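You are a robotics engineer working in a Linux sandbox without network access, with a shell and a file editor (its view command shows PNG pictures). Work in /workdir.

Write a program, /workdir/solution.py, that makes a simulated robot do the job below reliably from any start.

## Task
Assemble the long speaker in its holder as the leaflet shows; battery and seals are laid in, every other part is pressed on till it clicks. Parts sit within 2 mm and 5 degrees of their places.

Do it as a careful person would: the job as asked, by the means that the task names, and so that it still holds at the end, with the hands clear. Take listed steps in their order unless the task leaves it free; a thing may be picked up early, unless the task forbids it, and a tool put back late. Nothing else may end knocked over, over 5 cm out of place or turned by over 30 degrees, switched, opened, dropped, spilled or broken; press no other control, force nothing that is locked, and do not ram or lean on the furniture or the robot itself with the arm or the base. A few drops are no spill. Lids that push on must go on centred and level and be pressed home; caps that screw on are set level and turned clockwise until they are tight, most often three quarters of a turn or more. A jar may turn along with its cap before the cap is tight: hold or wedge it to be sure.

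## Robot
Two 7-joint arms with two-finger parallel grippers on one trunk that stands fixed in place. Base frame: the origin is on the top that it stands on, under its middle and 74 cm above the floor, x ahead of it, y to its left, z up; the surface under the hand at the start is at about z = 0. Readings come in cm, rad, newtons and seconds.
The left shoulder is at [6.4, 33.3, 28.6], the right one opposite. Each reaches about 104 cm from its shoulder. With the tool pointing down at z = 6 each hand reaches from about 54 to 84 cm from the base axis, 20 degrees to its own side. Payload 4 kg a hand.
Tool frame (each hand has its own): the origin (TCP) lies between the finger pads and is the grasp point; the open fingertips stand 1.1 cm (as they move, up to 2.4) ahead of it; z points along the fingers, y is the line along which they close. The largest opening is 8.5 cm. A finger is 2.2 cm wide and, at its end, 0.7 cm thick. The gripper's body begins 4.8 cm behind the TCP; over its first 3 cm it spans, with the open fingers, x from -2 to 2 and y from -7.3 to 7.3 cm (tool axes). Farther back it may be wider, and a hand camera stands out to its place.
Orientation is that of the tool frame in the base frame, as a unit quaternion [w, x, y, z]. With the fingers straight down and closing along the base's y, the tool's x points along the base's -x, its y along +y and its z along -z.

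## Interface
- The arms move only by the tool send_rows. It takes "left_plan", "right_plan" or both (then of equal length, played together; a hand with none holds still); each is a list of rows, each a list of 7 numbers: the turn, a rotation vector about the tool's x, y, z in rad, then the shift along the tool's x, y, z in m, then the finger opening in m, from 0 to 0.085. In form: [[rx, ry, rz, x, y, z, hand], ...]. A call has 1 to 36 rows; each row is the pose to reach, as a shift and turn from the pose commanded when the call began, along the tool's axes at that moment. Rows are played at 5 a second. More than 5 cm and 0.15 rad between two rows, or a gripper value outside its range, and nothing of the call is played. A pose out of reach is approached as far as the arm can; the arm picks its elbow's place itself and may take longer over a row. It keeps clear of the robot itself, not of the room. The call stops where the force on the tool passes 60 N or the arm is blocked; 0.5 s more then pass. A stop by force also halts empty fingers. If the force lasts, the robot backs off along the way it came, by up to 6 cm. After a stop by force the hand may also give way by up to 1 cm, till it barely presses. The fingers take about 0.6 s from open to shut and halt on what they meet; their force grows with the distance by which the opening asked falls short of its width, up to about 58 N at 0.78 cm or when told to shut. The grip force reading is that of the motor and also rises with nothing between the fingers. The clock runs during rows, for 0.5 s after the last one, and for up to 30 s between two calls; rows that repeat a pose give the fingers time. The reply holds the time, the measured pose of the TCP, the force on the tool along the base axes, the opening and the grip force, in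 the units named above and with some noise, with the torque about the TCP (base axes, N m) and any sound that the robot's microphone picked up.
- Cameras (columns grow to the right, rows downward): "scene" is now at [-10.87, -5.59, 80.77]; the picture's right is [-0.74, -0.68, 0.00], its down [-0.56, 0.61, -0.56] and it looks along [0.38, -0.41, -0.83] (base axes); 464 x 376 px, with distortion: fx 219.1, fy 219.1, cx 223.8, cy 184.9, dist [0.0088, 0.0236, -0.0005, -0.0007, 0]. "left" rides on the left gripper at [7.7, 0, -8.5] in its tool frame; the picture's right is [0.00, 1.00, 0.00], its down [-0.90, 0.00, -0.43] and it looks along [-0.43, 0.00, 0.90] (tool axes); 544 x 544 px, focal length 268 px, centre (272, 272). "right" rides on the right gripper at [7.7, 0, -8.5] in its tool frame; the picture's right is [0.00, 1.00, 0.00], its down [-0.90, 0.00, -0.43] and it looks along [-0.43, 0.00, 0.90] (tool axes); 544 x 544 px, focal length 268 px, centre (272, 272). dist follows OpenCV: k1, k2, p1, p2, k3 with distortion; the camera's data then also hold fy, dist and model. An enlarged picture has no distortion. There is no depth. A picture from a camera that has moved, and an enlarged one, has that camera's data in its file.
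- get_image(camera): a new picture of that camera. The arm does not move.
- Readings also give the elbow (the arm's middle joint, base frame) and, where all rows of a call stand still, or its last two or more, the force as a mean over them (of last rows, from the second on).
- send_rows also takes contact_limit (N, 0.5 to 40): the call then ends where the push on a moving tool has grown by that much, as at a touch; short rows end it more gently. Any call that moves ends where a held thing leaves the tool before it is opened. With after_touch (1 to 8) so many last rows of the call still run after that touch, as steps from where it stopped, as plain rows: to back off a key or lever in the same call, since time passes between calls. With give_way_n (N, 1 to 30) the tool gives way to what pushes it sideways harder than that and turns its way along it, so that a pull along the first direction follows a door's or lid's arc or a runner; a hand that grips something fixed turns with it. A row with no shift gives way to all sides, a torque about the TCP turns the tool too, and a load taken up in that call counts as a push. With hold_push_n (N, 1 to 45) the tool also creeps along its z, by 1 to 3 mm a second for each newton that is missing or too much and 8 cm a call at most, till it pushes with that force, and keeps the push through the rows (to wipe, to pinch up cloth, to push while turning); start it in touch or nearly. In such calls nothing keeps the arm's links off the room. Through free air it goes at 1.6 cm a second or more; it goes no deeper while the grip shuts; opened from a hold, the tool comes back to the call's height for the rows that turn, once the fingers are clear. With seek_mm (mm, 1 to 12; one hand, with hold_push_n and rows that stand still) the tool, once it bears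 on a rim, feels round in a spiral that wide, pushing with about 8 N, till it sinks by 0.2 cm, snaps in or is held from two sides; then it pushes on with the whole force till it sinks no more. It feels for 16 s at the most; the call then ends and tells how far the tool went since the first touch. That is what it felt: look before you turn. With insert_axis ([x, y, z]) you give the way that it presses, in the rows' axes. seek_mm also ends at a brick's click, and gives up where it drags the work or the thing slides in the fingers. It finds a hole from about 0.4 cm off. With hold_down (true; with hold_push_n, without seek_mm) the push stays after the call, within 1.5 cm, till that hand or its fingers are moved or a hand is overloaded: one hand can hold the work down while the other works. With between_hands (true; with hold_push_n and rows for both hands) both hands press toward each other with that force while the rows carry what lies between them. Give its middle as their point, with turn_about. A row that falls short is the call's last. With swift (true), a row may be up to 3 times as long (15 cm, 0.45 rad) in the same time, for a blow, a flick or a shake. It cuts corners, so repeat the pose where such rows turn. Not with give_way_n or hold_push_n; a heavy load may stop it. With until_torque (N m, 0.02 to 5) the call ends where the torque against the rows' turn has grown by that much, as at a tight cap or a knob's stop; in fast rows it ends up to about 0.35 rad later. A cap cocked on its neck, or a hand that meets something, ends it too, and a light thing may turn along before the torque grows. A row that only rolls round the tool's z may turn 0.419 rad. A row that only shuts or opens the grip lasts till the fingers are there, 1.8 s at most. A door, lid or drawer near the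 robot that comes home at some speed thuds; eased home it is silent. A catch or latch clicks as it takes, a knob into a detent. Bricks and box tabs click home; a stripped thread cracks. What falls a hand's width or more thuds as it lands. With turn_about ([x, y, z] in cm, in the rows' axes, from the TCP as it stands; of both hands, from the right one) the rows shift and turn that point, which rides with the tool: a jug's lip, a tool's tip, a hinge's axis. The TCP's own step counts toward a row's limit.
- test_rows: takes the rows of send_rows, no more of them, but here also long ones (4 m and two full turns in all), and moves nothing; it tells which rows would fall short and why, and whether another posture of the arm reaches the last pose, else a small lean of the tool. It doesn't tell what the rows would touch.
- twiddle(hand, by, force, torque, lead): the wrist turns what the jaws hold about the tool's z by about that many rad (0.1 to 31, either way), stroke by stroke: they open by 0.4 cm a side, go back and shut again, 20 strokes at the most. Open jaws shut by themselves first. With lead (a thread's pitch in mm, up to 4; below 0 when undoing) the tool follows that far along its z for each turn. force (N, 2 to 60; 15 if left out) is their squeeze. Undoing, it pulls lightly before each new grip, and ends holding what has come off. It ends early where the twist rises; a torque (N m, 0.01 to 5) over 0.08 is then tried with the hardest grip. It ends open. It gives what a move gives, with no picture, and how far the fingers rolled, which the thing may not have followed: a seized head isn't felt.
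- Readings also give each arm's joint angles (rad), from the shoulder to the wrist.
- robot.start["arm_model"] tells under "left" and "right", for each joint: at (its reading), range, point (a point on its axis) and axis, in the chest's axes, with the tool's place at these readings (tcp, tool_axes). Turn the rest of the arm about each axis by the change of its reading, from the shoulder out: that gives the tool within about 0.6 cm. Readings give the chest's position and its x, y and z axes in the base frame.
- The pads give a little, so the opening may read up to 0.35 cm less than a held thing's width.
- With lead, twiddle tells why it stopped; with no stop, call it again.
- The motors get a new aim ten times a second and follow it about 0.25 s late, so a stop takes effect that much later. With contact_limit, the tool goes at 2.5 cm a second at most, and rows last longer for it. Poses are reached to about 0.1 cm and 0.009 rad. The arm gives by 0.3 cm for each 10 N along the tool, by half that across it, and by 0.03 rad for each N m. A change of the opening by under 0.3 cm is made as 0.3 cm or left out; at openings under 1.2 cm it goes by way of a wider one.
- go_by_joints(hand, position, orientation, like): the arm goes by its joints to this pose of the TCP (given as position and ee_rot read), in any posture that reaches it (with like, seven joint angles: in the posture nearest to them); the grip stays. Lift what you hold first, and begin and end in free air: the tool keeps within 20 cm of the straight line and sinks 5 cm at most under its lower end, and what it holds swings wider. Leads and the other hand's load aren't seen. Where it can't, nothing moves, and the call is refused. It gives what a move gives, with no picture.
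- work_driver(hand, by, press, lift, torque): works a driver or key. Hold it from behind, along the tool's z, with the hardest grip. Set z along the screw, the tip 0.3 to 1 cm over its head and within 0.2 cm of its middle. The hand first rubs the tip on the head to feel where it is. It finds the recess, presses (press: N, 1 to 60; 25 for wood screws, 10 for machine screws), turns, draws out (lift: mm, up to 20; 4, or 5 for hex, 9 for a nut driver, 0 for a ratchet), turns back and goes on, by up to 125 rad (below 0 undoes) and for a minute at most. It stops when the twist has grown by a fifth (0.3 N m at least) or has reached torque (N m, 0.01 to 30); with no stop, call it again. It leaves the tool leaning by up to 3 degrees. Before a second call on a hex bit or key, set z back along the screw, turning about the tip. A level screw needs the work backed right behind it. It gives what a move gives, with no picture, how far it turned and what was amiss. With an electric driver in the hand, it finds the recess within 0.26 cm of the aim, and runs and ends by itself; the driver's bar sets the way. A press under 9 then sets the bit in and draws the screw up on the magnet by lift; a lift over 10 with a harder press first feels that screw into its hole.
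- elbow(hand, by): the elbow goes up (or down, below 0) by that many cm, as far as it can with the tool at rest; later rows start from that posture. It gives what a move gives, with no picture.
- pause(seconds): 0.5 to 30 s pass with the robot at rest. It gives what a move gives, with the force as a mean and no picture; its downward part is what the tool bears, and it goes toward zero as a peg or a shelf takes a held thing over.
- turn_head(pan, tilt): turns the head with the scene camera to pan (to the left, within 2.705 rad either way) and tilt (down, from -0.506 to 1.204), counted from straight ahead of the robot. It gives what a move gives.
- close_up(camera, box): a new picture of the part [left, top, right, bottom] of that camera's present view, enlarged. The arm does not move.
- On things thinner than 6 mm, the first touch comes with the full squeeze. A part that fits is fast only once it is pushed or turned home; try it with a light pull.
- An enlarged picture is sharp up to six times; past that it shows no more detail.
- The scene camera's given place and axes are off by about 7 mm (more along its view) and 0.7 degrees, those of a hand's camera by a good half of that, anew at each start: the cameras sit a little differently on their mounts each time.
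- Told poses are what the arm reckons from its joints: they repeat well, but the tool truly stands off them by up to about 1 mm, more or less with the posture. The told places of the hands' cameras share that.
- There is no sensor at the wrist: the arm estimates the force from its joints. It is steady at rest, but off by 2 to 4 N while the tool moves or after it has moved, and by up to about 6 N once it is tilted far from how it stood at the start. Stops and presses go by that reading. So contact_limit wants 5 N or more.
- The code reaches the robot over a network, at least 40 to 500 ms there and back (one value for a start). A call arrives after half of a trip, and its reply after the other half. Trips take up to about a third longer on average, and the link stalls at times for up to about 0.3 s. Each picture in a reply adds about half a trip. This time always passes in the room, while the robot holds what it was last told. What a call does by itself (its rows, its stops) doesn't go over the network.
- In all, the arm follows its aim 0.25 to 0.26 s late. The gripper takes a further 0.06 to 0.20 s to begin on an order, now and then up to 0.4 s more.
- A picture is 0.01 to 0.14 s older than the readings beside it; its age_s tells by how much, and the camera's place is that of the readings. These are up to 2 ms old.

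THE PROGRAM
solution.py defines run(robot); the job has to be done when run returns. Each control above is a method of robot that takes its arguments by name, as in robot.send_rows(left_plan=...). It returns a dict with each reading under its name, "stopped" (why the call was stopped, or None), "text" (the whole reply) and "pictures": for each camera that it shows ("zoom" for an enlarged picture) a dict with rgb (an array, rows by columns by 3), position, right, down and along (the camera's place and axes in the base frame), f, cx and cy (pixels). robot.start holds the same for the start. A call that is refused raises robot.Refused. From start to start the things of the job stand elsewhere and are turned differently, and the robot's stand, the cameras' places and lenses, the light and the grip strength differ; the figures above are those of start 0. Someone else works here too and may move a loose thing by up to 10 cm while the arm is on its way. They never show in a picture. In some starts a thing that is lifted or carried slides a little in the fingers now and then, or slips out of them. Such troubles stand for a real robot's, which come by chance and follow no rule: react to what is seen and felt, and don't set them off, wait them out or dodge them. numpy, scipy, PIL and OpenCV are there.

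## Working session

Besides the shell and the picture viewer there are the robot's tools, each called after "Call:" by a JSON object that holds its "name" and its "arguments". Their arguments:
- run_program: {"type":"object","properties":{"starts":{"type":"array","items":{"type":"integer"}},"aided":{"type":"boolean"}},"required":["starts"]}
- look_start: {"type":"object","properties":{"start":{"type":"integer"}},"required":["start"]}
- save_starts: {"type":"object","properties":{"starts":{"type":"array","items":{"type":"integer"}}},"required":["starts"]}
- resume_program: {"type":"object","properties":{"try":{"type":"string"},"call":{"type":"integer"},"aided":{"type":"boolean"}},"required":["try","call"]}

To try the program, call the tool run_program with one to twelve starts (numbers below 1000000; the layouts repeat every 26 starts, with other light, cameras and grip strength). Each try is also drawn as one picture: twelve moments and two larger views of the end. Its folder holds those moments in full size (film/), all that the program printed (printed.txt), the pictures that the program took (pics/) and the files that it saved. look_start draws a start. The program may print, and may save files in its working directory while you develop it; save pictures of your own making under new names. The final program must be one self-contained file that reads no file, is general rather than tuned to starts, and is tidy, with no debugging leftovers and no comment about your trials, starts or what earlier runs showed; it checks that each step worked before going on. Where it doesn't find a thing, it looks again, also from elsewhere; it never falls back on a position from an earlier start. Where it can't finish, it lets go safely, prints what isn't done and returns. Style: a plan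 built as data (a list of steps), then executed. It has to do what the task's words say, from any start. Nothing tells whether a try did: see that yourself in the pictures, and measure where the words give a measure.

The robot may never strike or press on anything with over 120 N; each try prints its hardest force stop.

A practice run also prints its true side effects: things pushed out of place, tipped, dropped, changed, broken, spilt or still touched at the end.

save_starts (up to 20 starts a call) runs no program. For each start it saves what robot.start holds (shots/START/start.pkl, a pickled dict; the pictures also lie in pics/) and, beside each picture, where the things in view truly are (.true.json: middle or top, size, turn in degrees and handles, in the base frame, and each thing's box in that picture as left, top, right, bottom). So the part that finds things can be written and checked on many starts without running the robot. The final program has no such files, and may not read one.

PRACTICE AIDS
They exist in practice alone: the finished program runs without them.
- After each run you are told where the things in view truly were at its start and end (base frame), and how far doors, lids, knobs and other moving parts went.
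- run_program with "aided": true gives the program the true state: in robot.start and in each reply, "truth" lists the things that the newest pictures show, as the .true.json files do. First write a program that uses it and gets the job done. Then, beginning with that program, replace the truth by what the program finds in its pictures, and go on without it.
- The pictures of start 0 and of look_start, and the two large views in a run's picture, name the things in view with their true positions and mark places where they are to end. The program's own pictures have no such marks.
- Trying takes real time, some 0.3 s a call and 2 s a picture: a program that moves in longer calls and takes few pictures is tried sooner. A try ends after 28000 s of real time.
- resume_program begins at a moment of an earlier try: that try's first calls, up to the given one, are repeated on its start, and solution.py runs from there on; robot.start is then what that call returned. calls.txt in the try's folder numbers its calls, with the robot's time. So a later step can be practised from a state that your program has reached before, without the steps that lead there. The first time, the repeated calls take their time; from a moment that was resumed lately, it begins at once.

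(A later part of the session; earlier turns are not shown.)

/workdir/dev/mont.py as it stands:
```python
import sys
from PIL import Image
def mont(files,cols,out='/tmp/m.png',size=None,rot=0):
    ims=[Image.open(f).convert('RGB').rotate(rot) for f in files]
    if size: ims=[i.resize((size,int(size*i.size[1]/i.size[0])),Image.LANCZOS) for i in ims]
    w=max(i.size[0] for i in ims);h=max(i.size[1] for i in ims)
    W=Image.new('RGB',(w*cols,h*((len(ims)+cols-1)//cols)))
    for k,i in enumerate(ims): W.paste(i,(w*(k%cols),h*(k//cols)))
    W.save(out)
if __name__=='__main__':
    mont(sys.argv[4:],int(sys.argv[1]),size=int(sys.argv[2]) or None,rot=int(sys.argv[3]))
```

Call:
{"name": "run_program", "arguments": {"starts": [129,130,131,132,133,134,135,136,137,138,139,140]}}

```text
start 129: the program ran to its end; ended at 1284 s after 585 calls; force stops 0; side effects: none; picture: runs/074_start129/film.png
truly, at the start (base frame, cm): battery pack middle [21.9, -19.3, 0.8], turned 97.0 degrees; orange seal middle [27.0, -59.9, 0.2], turned 151.0 degrees; orange seal middle [16.8, -37.4, 0.2], turned -64.0 degrees; white battery clip middle [18.9, -27.3, 0.7], turned -104.0 degrees; circuit board middle [38.9, -19.0, 2.2], turned 60.0 degrees; red wireless module middle [16.7, -11.7, 0.5], turned 156.0 degrees; black baffle middle [43.6, -38.6, 0.9], turned -118.0 degrees; bar driver middle [47.5, -59.4, 1.3], turned 2.0 degrees; bar driver middle [7.0, -56.4, 1.3], turned 152.0 degrees; silver bass disc middle [37.6, -69.0, 0.8], turned -7.0 degrees; ribbed volume knob middle [31.8, -83.2, 0.8], turned -112.0 degrees; long grille middle [40.8, -57.5, 0.8], turned -90.0 degrees; header card middle [36.5, -8.8, 7.4], turned -180.0 degrees; short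 divider middle [43.6, 0.8, 2.1], turned -180.0 degrees; leaflet middle [62.9, 17.0, 13.3], turned -90.0 degrees; long divider middle [36.5, -5.6, 2.1], turned -180.0 degrees
truly, at the end (base frame, cm): circuit board middle [29.0, -44.8, 4.0], turned -90.0 degrees; black baffle middle [29.0, -40.0, 5.1], turned -90.0 degrees; ribbed volume knob middle [30.1, -47.6, 6.2], turned -96.0 degrees; orange power button middle [27.5, -47.6, 6.0], turned -137.0 degrees; long grille middle [29.0, -38.1, 6.1], turned -90.0 degrees; long grey shell middle [29.0, -40.0, 2.8], turned -90.0 degrees
The speaker is assembled.
real 1399 calls 585

start 130: the program ran to its end; ended at 1205 s after 561 calls; force stops 0; side effects: none; picture: runs/074_start130/film.png
truly, at the start (base frame, cm): battery pack middle [18.1, -35.7, 0.8], turned 154.0 degrees; orange seal middle [54.3, -66.3, 0.2], turned 139.0 degrees; white battery clip middle [12.6, -14.9, 0.7], turned 142.0 degrees; circuit board middle [46.4, -16.5, 2.2], turned -94.0 degrees; red wireless module middle [31.6, -17.5, 0.5], turned -157.0 degrees; black baffle middle [40.6, -36.5, 0.9], turned 77.0 degrees; bar driver middle [33.9, -59.8, 1.3], turned -93.0 degrees; bar driver middle [19.0, -45.7, 1.3], turned 37.0 degrees; silver bass disc middle [22.9, -72.0, 0.8], turned 161.0 degrees; orange power button middle [20.8, -59.7, 0.6], turned 5.0 degrees; long grille middle [42.8, -56.8, 0.8], turned -88.0 degrees; header card middle [36.5, -8.8, 7.4], turned -180.0 degrees; leaflet middle [61.7, -39.6, 13.3], turned -95.0 degrees; long grey shell middle [29.0, -40.0, 2.8], turned -90.0 degrees; long divider middle [36.5, -5.6, 2.1], turned -180.0 degrees; price card middle [30.0, -2.4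, 2.4], turned -180.0 degrees
truly, at the end (base frame, cm): battery pack middle [29.0, -34.9, 2.0], turned 90.0 degrees; white battery clip middle [29.0, -36.4, 2.6], turned 90.0 degrees; circuit board middle [29.0, -44.8, 4.0], turned -90.0 degrees; red wireless module middle [29.0, -42.1, 2.5], turned 90.0 degrees; black baffle middle [29.0, -40.0, 5.1], turned -90.0 degrees; ribbed volume knob middle [30.1, -47.6, 6.2], turned -57.0 degrees; orange power button middle [27.5, -47.6, 6.0], turned 34.0 degrees; long grille middle [29.0, -38.1, 6.1], turned -90.0 degrees; long grey shell middle [29.0, -40.0, 2.8], turned -90.0 degrees
board: it is not between the fingers
second seal: it is not between the fingers
The speaker is assembled.
real 1390 calls 561

start 131: the program ran to its end; ended at 1209 s after 538 calls; force stops 0; side effects: none; picture: runs/074_start131/film.png
truly, at the start (base frame, cm): battery pack middle [30.4, -23.1, 0.8], turned 140.0 degrees; orange seal middle [31.7, -77.4, 0.2], turned -42.0 degrees; orange seal middle [47.1, -69.6, 0.2], turned -76.0 degrees; white battery clip middle [19.3, -32.0, 0.7], turned -74.0 degrees; circuit board middle [41.3, -18.0, 2.2], turned 13.0 degrees; red wireless module middle [37.4, -30.4, 0.5], turned 38.0 degrees; black baffle middle [43.7, -34.0, 0.9], turned 88.0 degrees; bar driver middle [11.9, -52.0, 1.3], turned 104.0 degrees; bar driver middle [16.6, -42.9, 1.3], turned 111.0 degrees; silver bass disc middle [23.4, -77.3, 0.8], turned 1.0 degrees; ribbed volume knob middle [19.7, -59.0, 0.8], turned -7.0 degrees; orange power button middle [37.9, -36.3, 0.6], turned 51.0 degrees; long grille middle [41.5, -55.8, 0.8], turned -108.0 degrees; header card middle [36.5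, -8.8, 7.4], turned -180.0 degrees; short divider middle [43.6, 0.8, 2.1], turned -180.0 degrees; long divider middle [36.5, -5.6, 2.1], turned -180.0 degrees
truly, at the end (base frame, cm): battery pack middle [29.0, -35.0, 2.0], turned 90.0 degrees; circuit board middle [29.0, -44.8, 4.0], turned -90.0 degrees; red wireless module middle [29.0, -42.1, 2.5], turned -90.0 degrees; black baffle middle [29.0, -40.0, 5.1], turned -90.0 degrees; ribbed volume knob middle [30.0, -47.6, 6.2], turned 8.0 degrees; orange power button middle [27.4, -47.6, 6.0], turned 2.0 degrees; long grille middle [29.0, -38.1, 6.1], turned -90.0 degrees; long grey shell middle [29.0, -40.0, 2.8], turned -90.0 degrees
The speaker is assembled.
real 1348 calls 538

start 132: the program ran to its end; ended at 1268 s after 596 calls; force stops 0; side effects: none; picture: runs/074_start132/film.png
truly, at the start (base frame, cm): battery pack middle [18.2, -24.5, 0.8], turned -62.0 degrees; orange seal middle [46.3, -39.2, 0.2], turned 84.0 degrees; orange seal middle [43.2, -79.5, 0.2], turned -25.0 degrees; white battery clip middle [32.0, -17.8, 0.7], turned -69.0 degrees; circuit board middle [38.7, -29.5, 2.2], turned 48.0 degrees; black baffle middle [17.9, -14.4, 0.9], turned -5.0 degrees; bar driver middle [17.3, -34.8, 1.3], turned 3.0 degrees; bar driver middle [47.0, -70.8, 1.3], turned 178.0 degrees; silver bass disc middle [12.7, -71.4, 0.8], turned -75.0 degrees; orange power button middle [43.8, -50.2, 0.6], turned 116.0 degrees; long grille middle [34.3, -62.4, 0.8], turned -95.0 degrees; leaflet middle [61.4, -39.7, 13.3], turned -89.0 degrees; header card middle [36.5, -8.8, 7.4], turned -180.0 degrees; long grey shell middle [29.0, -40.0, 2.8], turned -90.0 degrees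; short divider middle [43.6, 0.8, 2.1], turned -180.0 degrees; long divider middle [36.5, -5.6, 2.1], turned -180.0 degrees
truly, at the end (base frame, cm): orange seal middle [29.1, -33.4, 5.5], turned 99.0 degrees; white battery clip middle [29.0, -36.4, 2.6], turned -90.0 degrees; circuit board middle [29.0, -44.8, 4.0], turned -90.0 degrees; black baffle middle [29.0, -40.0, 5.1], turned -90.0 degrees; ribbed volume knob middle [30.2, -47.6, 6.2], turned 131.0 degrees; orange power button middle [27.6, -47.6, 6.0], turned 101.0 degrees; long grille middle [29.0, -38.1, 6.1], turned -90.0 degrees; long grey shell middle [29.0, -40.0, 2.8], turned -90.0 degrees
The speaker is assembled.
real 1424 calls 596

start 133: the program ran to its end; ended at 1328 s after 552 calls; force stops 0; side effects: none; picture: runs/074_start133/film.png
truly, at the start (base frame, cm): battery pack middle [20.8, -22.1, 0.8], turned -117.0 degrees; orange seal middle [51.9, -70.1, 0.2], turned 52.0 degrees; orange seal middle [16.3, -77.5, 0.2], turned 178.0 degrees; white battery clip middle [14.5, -32.5, 0.7], turned 101.0 degrees; circuit board middle [38.2, -17.7, 2.2], turned -147.0 degrees; red wireless module middle [29.8, -22.8, 0.5], turned 22.0 degrees; black baffle middle [39.4, -38.2, 0.9], turned -94.0 degrees; bar driver middle [26.4, -74.3, 1.3], turned -21.0 degrees; silver bass disc middle [10.7, -64.7, 0.8], turned 7.0 degrees; long grille middle [34.9, -65.2, 0.8], turned -82.0 degrees; header card middle [36.5, -8.8, 7.4], turned -180.0 degrees; short divider middle [43.6, 0.8, 2.1], turned -180.0 degrees; leaflet middle [62.9, 17.0, 13.3], turned -90.0 degrees; small red speaker middle [44.5, 10.0, 3.4], turned -86.0 degrees; long divider middle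 [36.5, -5.6, 2.1], turned -180.0 degrees; price card middle [30.0, -2.4, 2.4], turned -180.0 degrees
truly, at the end (base frame, cm): circuit board middle [29.0, -44.8, 4.0], turned -90.0 degrees; black baffle middle [29.0, -40.0, 5.1], turned -90.0 degrees; ribbed volume knob middle [30.1, -47.6, 6.2], turned -140.0 degrees; orange power button middle [27.5, -47.6, 6.0], turned 27.0 degrees; long grille middle [29.0, -38.1, 6.1], turned -90.0 degrees; long grey shell middle [29.0, -40.0, 2.8], turned -90.0 degrees
The speaker is assembled.
real 1425 calls 552

start 134: the program ran to its end; ended at 1186 s after 550 calls; force stops 0; side effects: none; picture: runs/074_start134/film.png
truly, at the start (base frame, cm): battery pack middle [16.6, -38.6, 0.8], turned 91.0 degrees; orange seal middle [22.9, -59.1, 0.2], turned -60.0 degrees; orange seal middle [21.6, -68.2, 0.2], turned 8.0 degrees; white battery clip middle [32.4, -22.2, 0.7], turned -75.0 degrees; circuit board middle [39.9, -19.4, 2.2], turned -48.0 degrees; black baffle middle [40.0, -36.9, 0.9], turned -94.0 degrees; bar driver middle [31.4, -70.8, 1.3], turned 104.0 degrees; bar driver middle [26.6, -78.4, 1.3], turned -160.0 degrees; silver bass disc middle [18.5, -51.9, 0.8], turned -118.0 degrees; ribbed volume knob middle [16.2, -84.1, 0.8], turned 158.0 degrees; long grille middle [41.5, -63.8, 0.8], turned 69.0 degrees; header card middle [36.5, -8.8, 7.4], turned -180.0 degrees; short divider middle [43.6, 0.8, 2.1], turned -180.0 degrees; small red speaker middle [44.5, 10.0, 3.4], turned -86.0 degrees; long divider middle [36.5, -5.6, 2.1], turned -180.0 degrees; leaflet middle [62.9, 17.0, 13.3], turned -90.0 degrees
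truly, at the end (base frame, cm): white battery clip middle [29.0, -36.4, 2.6], turned -90.0 degrees; circuit board middle [29.0, -44.8, 4.0], turned -90.0 degrees; black baffle middle [29.0, -40.0, 5.1], turned -90.0 degrees; ribbed volume knob middle [30.1, -47.6, 6.2], turned -172.0 degrees; orange power button middle [27.5, -47.5, 6.0], turned 156.0 degrees; long grille middle [29.0, -38.0, 6.1], turned 90.0 degrees; long grey shell middle [29.0, -40.0, 2.8], turned -90.0 degrees
The speaker is assembled.
real 1328 calls 550

start 135: the program ran to its end; ended at 1259 s after 620 calls; force stops 0; side effects: none; picture: runs/074_start135/film.png
truly, at the start (base frame, cm): battery pack middle [10.0, 8.0, 0.8], turned 83.0 degrees; orange seal middle [5.9, -7.9, 0.2], turned -67.0 degrees; orange seal middle [17.3, -29.8, 0.2], turned 93.0 degrees; circuit board middle [27.5, 3.0, 2.2], turned -108.0 degrees; black baffle middle [36.1, 0.2, 0.9], turned 94.0 degrees; bar driver middle [32.0, -16.7, 1.3], turned 76.0 degrees; bar driver middle [-2.4, -44.0, 1.3], turned 145.0 degrees; silver bass disc middle [8.8, -20.7, 0.8], turned -97.0 degrees; ribbed volume knob middle [2.8, -23.0, 0.8], turned -72.0 degrees; orange power button middle [40.1, -43.1, 0.6], turned -149.0 degrees; long grille middle [26.5, -38.1, 0.8], turned 71.0 degrees; leaflet middle [52.2, -13.4, 13.3], turned -89.0 degrees; long grey shell middle [19.0, -10.0, 2.8], turned -90.0 degrees; header card middle [26.5, 21.2, 7.4], turned -180.0 degrees
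truly, at the end (base frame, cm): black baffle middle [19.0, -10.0, 5.1], turned -90.0 degrees; bar driver middle [19.0, -3.4, 5.2], turned 62.0 degrees; ribbed volume knob middle [20.1, -17.6, 6.2], turned -113.0 degrees; orange power button middle [17.5, -17.5, 6.0], turned -148.0 degrees; long grille middle [19.0, -8.1, 6.1], turned 90.0 degrees; blue display tray middle [20.2, 47.0, 2.1], turned -90.0 degrees; small yellow speaker middle [34.5, 61.0, 3.4], turned -95.0 degrees; small blue speaker middle [34.5, 50.5, 3.4], turned -87.0 degrees
battery clip: it has slid in the fingers
second driver: it is not between the fingers
The speaker is assembled.
real 1507 calls 620

start 136: the program ran to its end; ended at 1196 s after 542 calls; force stops 0; side effects: none; picture: runs/074_start136/film.png
truly, at the start (base frame, cm): battery pack middle [14.6, 8.0, 0.8], turned -115.0 degrees; orange seal middle [36.6, -35.5, 0.2], turned -74.0 degrees; orange seal middle [15.5, -29.7, 0.2], turned 106.0 degrees; white battery clip middle [22.9, 5.2, 0.7], turned 62.0 degrees; circuit board middle [32.7, 5.7, 2.2], turned -76.0 degrees; red wireless module middle [25.6, 11.1, 0.5], turned -89.0 degrees; black baffle middle [32.5, -13.3, 0.9], turned -58.0 degrees; bar driver middle [23.0, -27.7, 1.3], turned -6.0 degrees; bar driver middle [27.2, -42.4, 1.3], turned -120.0 degrees; silver bass disc middle [38.9, -27.1, 0.8], turned 121.0 degrees; ribbed volume knob middle [24.3, -35.2, 0.8], turned 3.0 degrees; long grille middle [2.0, -15.3, 0.8], turned 124.0 degrees; leaflet middle [52.9, -10.0, 13.3], turned -90.0 degrees; header card middle [26.5, 21.2, 7.4], turned -180.0 degrees; long divider middle [26.5, 24.4, 2.1], turned -180.0 degrees
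truly, at the end (base frame, cm): orange seal middle [19.0, -3.3, 5.5], turned 3.0 degrees; white battery clip middle [19.0, -6.4, 2.6], turned 92.0 degrees; circuit board middle [19.0, -14.8, 4.0], turned -90.0 degrees; red wireless module middle [19.0, -12.1, 2.5], turned 90.0 degrees; black baffle middle [19.0, -10.0, 5.1], turned -90.0 degrees; bar driver middle [19.0, -3.4, 5.2], turned -7.0 degrees; silver bass disc middle [19.0, -8.1, 5.6], turned 151.0 degrees; ribbed volume knob middle [20.1, -17.6, 6.2], turned 48.0 degrees; orange power button middle [17.5, -17.6, 6.0], turned -43.0 degrees; long grille middle [19.0, -8.1, 6.1], turned -90.0 degrees; blue display tray middle [20.2, 47.0, 2.1], turned -90.0 degrees; small yellow speaker middle [34.5, 61.0, 3.4], turned -95.0 degrees; small blue speaker middle [34.5, 50.5, 3.4], turned -87.0 degrees
The speaker is assembled.
real 1379 calls 542

start 137: the program ran to its end; ended at 1064 s after 533 calls; force stops 0; side effects: none; picture: runs/074_start137/film.png
truly, at the start (base frame, cm): battery pack middle [18.9, -29.6, 0.8], turned 26.0 degrees; orange seal middle [15.6, -66.0, 0.2], turned 139.0 degrees; orange seal middle [37.9, -85.0, 0.2], turned 49.0 degrees; white battery clip middle [46.7, -43.7, 0.7], turned 9.0 degrees; circuit board middle [29.6, -26.8, 2.2], turned -176.0 degrees; red wireless module middle [13.1, -44.6, 0.5], turned -77.0 degrees; black baffle middle [40.9, -44.0, 0.9], turned -89.0 degrees; bar driver middle [28.2, -82.9, 1.3], turned -89.0 degrees; bar driver middle [17.1, -54.2, 1.3], turned 80.0 degrees; silver bass disc middle [8.4, -68.3, 0.8], turned 153.0 degrees; orange power button middle [30.2, -75.3, 0.6], turned 71.0 degrees; long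 grille middle [39.7, -72.1, 0.8], turned 91.0 degrees; header card middle [36.5, -18.8, 7.4], turned -180.0 degrees; small red speaker middle [44.5, 0.0, 3.4], turned -86.0 degrees; short divider middle [43.6, -9.2, 2.1], turned -180.0 degrees; short divider middle [29.4, -9.2, 2.1], turned -180.0 degrees
truly, at the end (base frame, cm): battery pack middle [29.0, -44.9, 2.0], turned -90.0 degrees; white battery clip middle [29.0, -46.4, 2.6], turned -90.0 degrees; circuit board middle [29.0, -54.8, 4.0], turned -90.0 degrees; black baffle middle [29.0, -50.0, 5.1], turned -90.0 degrees; ribbed volume knob middle [30.1, -57.6, 6.2], turned -30.0 degrees; orange power button middle [27.5, -57.6, 6.0], turned 88.0 degrees; long grille middle [29.0, -48.1, 6.1], turned 90.0 degrees; long grey shell middle [29.0, -50.0, 2.8], turned -90.0 degrees
The speaker is assembled.
real 1258 calls 533

start 138: the program ran to its end; ended at 1053 s after 566 calls; force stops 0; side effects: none; picture: runs/074_start138/film.png
truly, at the start (base frame, cm): battery pack middle [9.2, 5.3, 0.8], turned 124.0 degrees; orange seal middle [8.5, -6.0, 0.2], turned -70.0 degrees; white battery clip middle [15.5, 6.6, 0.7], turned 167.0 degrees; circuit board middle [24.6, 13.2, 2.2], turned 176.0 degrees; red wireless module middle [31.0, 7.1, 0.5], turned 143.0 degrees; black baffle middle [30.6, -8.2, 0.9], turned -103.0 degrees; bar driver middle [-6.6, -19.0, 1.3], turned -178.0 degrees; bar driver middle [19.0, -23.9, 1.3], turned -147.0 degrees; silver bass disc middle [28.9, -43.5, 0.8], turned 15.0 degrees; ribbed volume knob middle [2.6, -11.1, 0.8], turned -109.0 degrees; long grille middle [29.7, -27.8, 0.8], turned -107.0 degrees; leaflet middle [52.9,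 -10.0, 13.3], turned -90.0 degrees; long grey shell middle [19.0, -10.0, 2.8], turned -90.0 degrees; header card middle [26.5, 21.2, 7.4], turned -180.0 degrees
truly, at the end (base frame, cm): circuit board middle [19.0, -14.8, 4.0], turned -90.0 degrees; red wireless module middle [19.0, -12.1, 2.5], turned -91.0 degrees; black baffle middle [19.0, -10.0, 5.1], turned -90.0 degrees; silver bass disc middle [19.0, -8.1, 5.6], turned 60.0 degrees; ribbed volume knob middle [20.1, -17.6, 6.2], turned -80.0 degrees; orange power button middle [17.5, -17.6, 6.0], turned -173.0 degrees; long grille middle [19.0, -8.1, 6.1], turned -90.0 degrees; blue display tray middle [20.2, 47.0, 2.1], turned -90.0 degrees; small yellow speaker middle [34.5, 61.0, 3.4], turned -95.0 degrees; small blue speaker middle [34.5, 50.5, 3.4], turned -87.0 degrees
The speaker is assembled.
real 1280 calls 566

start 139: the program ran to its end; ended at 1418 s after 664 calls; force stops 0; side effects: none; picture: runs/074_start139/film.png
truly, at the start (base frame, cm): battery pack middle [26.8, -32.6, 0.8], turned -43.0 degrees; orange seal middle [37.0, -78.1, 0.2], turned -42.0 degrees; orange seal middle [12.5, -53.9, 0.2], turned -170.0 degrees; white battery clip middle [19.9, -30.4, 0.7], turned 134.0 degrees; circuit board middle [15.9, -45.7, 2.2], turned 175.0 degrees; red wireless module middle [49.6, -54.0, 0.5], turned 14.0 degrees; black baffle middle [41.6, -32.4, 0.9], turned -103.0 degrees; bar driver middle [38.4, -66.8, 1.3], turned 64.0 degrees; bar driver middle [22.7, -68.1, 1.3], turned -176.0 degrees; silver bass disc middle [9.8, -67.4, 0.8], turned 119.0 degrees; orange power button middle [40.5, -85.9, 0.6], turned 20.0 degrees; long grille middle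 [47.3, -66.6, 0.8], turned 103.0 degrees; leaflet middle [62.9, 7.0, 13.3], turned -90.0 degrees; small red speaker middle [44.5, 0.0, 3.4], turned -86.0 degrees; small blue speaker middle [44.5, 10.5, 3.4], turned -87.0 degrees; short divider middle [43.6, -9.2, 2.1], turned -180.0 degrees
truly, at the end (base frame, cm): black baffle middle [29.0, -50.0, 5.1], turned -90.0 degrees; ribbed volume knob middle [30.1, -57.6, 6.2], turned 31.0 degrees; orange power button middle [27.5, -57.5, 6.0], turned 37.0 degrees; long grille middle [29.0, -48.1, 6.1], turned 90.0 degrees; long grey shell middle [29.0, -50.0, 2.8], turned -90.0 degrees
battery clip: it does not go in
first seal: it is not between the fingers
second seal: it is not between the fingers
second seal: it is not between the fingers
The speaker is assembled.
real 1663 calls 664

start 140: the program ran to its end; ended at 1373 s after 600 calls; force stops 0; side effects: none; picture: runs/074_start140/film.png
truly, at the start (base frame, cm): battery pack middle [17.8, -25.4, 0.8], turned -155.0 degrees; orange seal middle [39.6, -77.6, 0.2], turned 36.0 degrees; orange seal middle [53.2, -68.9, 0.2], turned -63.0 degrees; white battery clip middle [22.9, -32.1, 0.7], turned -26.0 degrees; circuit board middle [10.5, -14.4, 2.2], turned 43.0 degrees; red wireless module middle [29.6, -13.1, 0.5], turned 11.0 degrees; black baffle middle [40.4, -28.1, 0.9], turned 106.0 degrees; bar driver middle [47.9, -49.3, 1.3], turned -150.0 degrees; silver bass disc middle [24.6, -60.7, 0.8], turned 95.0 degrees; orange power button middle [47.5, -41.7, 0.6], turned -126.0 degrees; long grille middle [39.4, -59.2, 0.8], turned -89.0 degrees; header card middle [36.5, -8.8, 7.4], turned -180.0 degrees; long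 divider middle [36.5, -5.6, 2.1], turned -180.0 degrees; leaflet middle [62.4, -38.7, 13.3], turned -89.0 degrees; price card middle [30.0, -2.4, 2.4], turned -180.0 degrees; short divider middle [43.6, 0.8, 2.1], turned -180.0 degrees
truly, at the end (base frame, cm): battery pack middle [29.0, -35.0, 2.0], turned 90.0 degrees; white battery clip middle [29.0, -36.4, 2.6], turned -90.0 degrees; circuit board middle [29.0, -44.8, 4.0], turned -90.0 degrees; red wireless module middle [29.0, -42.1, 2.5], turned -90.0 degrees; black baffle middle [29.0, -40.0, 5.1], turned -90.0 degrees; bar driver middle [29.0, -33.4, 5.2], turned -136.0 degrees; ribbed volume knob middle [30.1, -47.6, 6.2], turned -1.0 degrees; orange power button middle [27.5, -47.6, 6.0], turned -140.0 degrees; long grille middle [29.0, -38.1, 6.1], turned -90.0 degrees; long grey shell middle [29.0, -40.0, 2.8], turned -90.0 degrees
module: it does not go in
The speaker is assembled.
real 1506 calls 600
```

```bash
cd /workdir; diff -rq src src_v8 && echo "src == src_v8"; ls -la runs/074_start135/calls.pkl; (timeout 560 python dev/replay.py runs/074_start135 > /tmp/rp1.txt 2>&1 &) ; timeout 560 python dev/replay.py runs/074_start130; sleep 20; cat /tmp/rp1.txt
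```

```text
src == src_v8
-rw-r--r-- 1 agent agent 39095936 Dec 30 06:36 runs/074_start135/calls.pkl
board: it is not between the fingers
second seal: it is not between the fingers
The speaker is assembled.
runs/074_start130 SAME calls 561 worst 0.0e+00 188 s
battery clip: it has slid in the fingers
second driver: it is not between the fingers
The speaker is assembled.
runs/074_start135 SAME calls 620 worst 0.0e+00 195 s
```

```bash
cd /workdir; ls runs/074_start130/*battery*.jpg runs/074_start131/*battery*.jpg; ls runs/00[4-9]*/ | head -60; cat dev/raw.py
```

```text
runs/074_start130/010_recognise_battery.jpg
runs/074_start130/023_inspect_battery.jpg
runs/074_start130/024_sight_held_battery.jpg
runs/074_start130/025_sight_held_battery.jpg
runs/074_start130/028_sight_seat_battery.jpg
runs/074_start131/010_recognise_battery.jpg
runs/074_start131/021_inspect_battery.jpg
runs/074_start131/022_sight_held_battery.jpg
runs/074_start131/023_sight_held_battery.jpg
runs/074_start131/026_sight_seat_battery.jpg
runs/004_start15/:
calls.txt
film
film.png
leaf.pkl
leaf.png
leafz.pkl
leafz.png
pics
printed.txt
shell.pkl
shell.png
solution.py

runs/005_start15/:
L00.pkl
L00.png
L01.pkl
L01.png
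L02.pkl
L02.png
L03.pkl
L03.png
L04.pkl
L04.png
L05.pkl
L05.png
L06.pkl
L06.png
L07.pkl
L07.png
L08.pkl
L08.png
L09.pkl
L09.png
L10.pkl
L10.png
L11.pkl
L11.png
L12.pkl
L12.png
L13.pkl
L13.png
L14.pkl
L14.png
S0.pkl
S0.png
S1.pkl
S1.png
S2.pkl
S2.png
calls.txt
film
film.png
leaf.pkl
leaf.png
pics
printed.txt
shell.pkl
shell.png
# raw.py cols size files.pkl... : kept pictures without overlay -> /tmp/m.png
import sys,pickle,cv2,os,numpy as np,glob
from PIL import Image
fs=[]
for k,f in enumerate(sys.argv[3:]):
    f=glob.glob('/workdir/runs/'+f+'*.pkl')[0] if not f.endswith('.pkl') else f
    rgb=cv2.imdecode(pickle.load(open(f,'rb'))['png'],1); Image.fromarray((255*(rgb/255.)**.6).astype(np.uint8)).save(f'/tmp/r{k}.png'); fs.append(f'/tmp/r{k}.png')
os.system(f'python /workdir/dev/mont.py {sys.argv[1]} {sys.argv[2]} 0 '+' '.join(fs))
```

```bash
cd /workdir && ls && wc -l src/*.py && cat dev/build.sh && diff -rq src src_v8
```

```text
__pycache__
dev
pics
runs
shots
solution.py
src
src_old
src_tip
src_v1
src_v2
src_v3
src_v4
src_v5
src_v6
src_v7
src_v8
start0
   269 src/a_geom.py
   236 src/b_models.py
   191 src/c_vision.py
   232 src/d_arms.py
   298 src/e_room.py
   118 src/f_survey.py
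   151 src/f_tumbled.py
   179 src/g_scene.py
   714 src/h_job.py
  2388 total
#!/bin/bash
# build.sh [extra dev files]: concatenates src + extras into solution.py, and imports it
cd /workdir; cat src/*.py "$@" > solution.py; python -c "import runpy; runpy.run_path('solution.py')['run']" && wc -l solution.py
```

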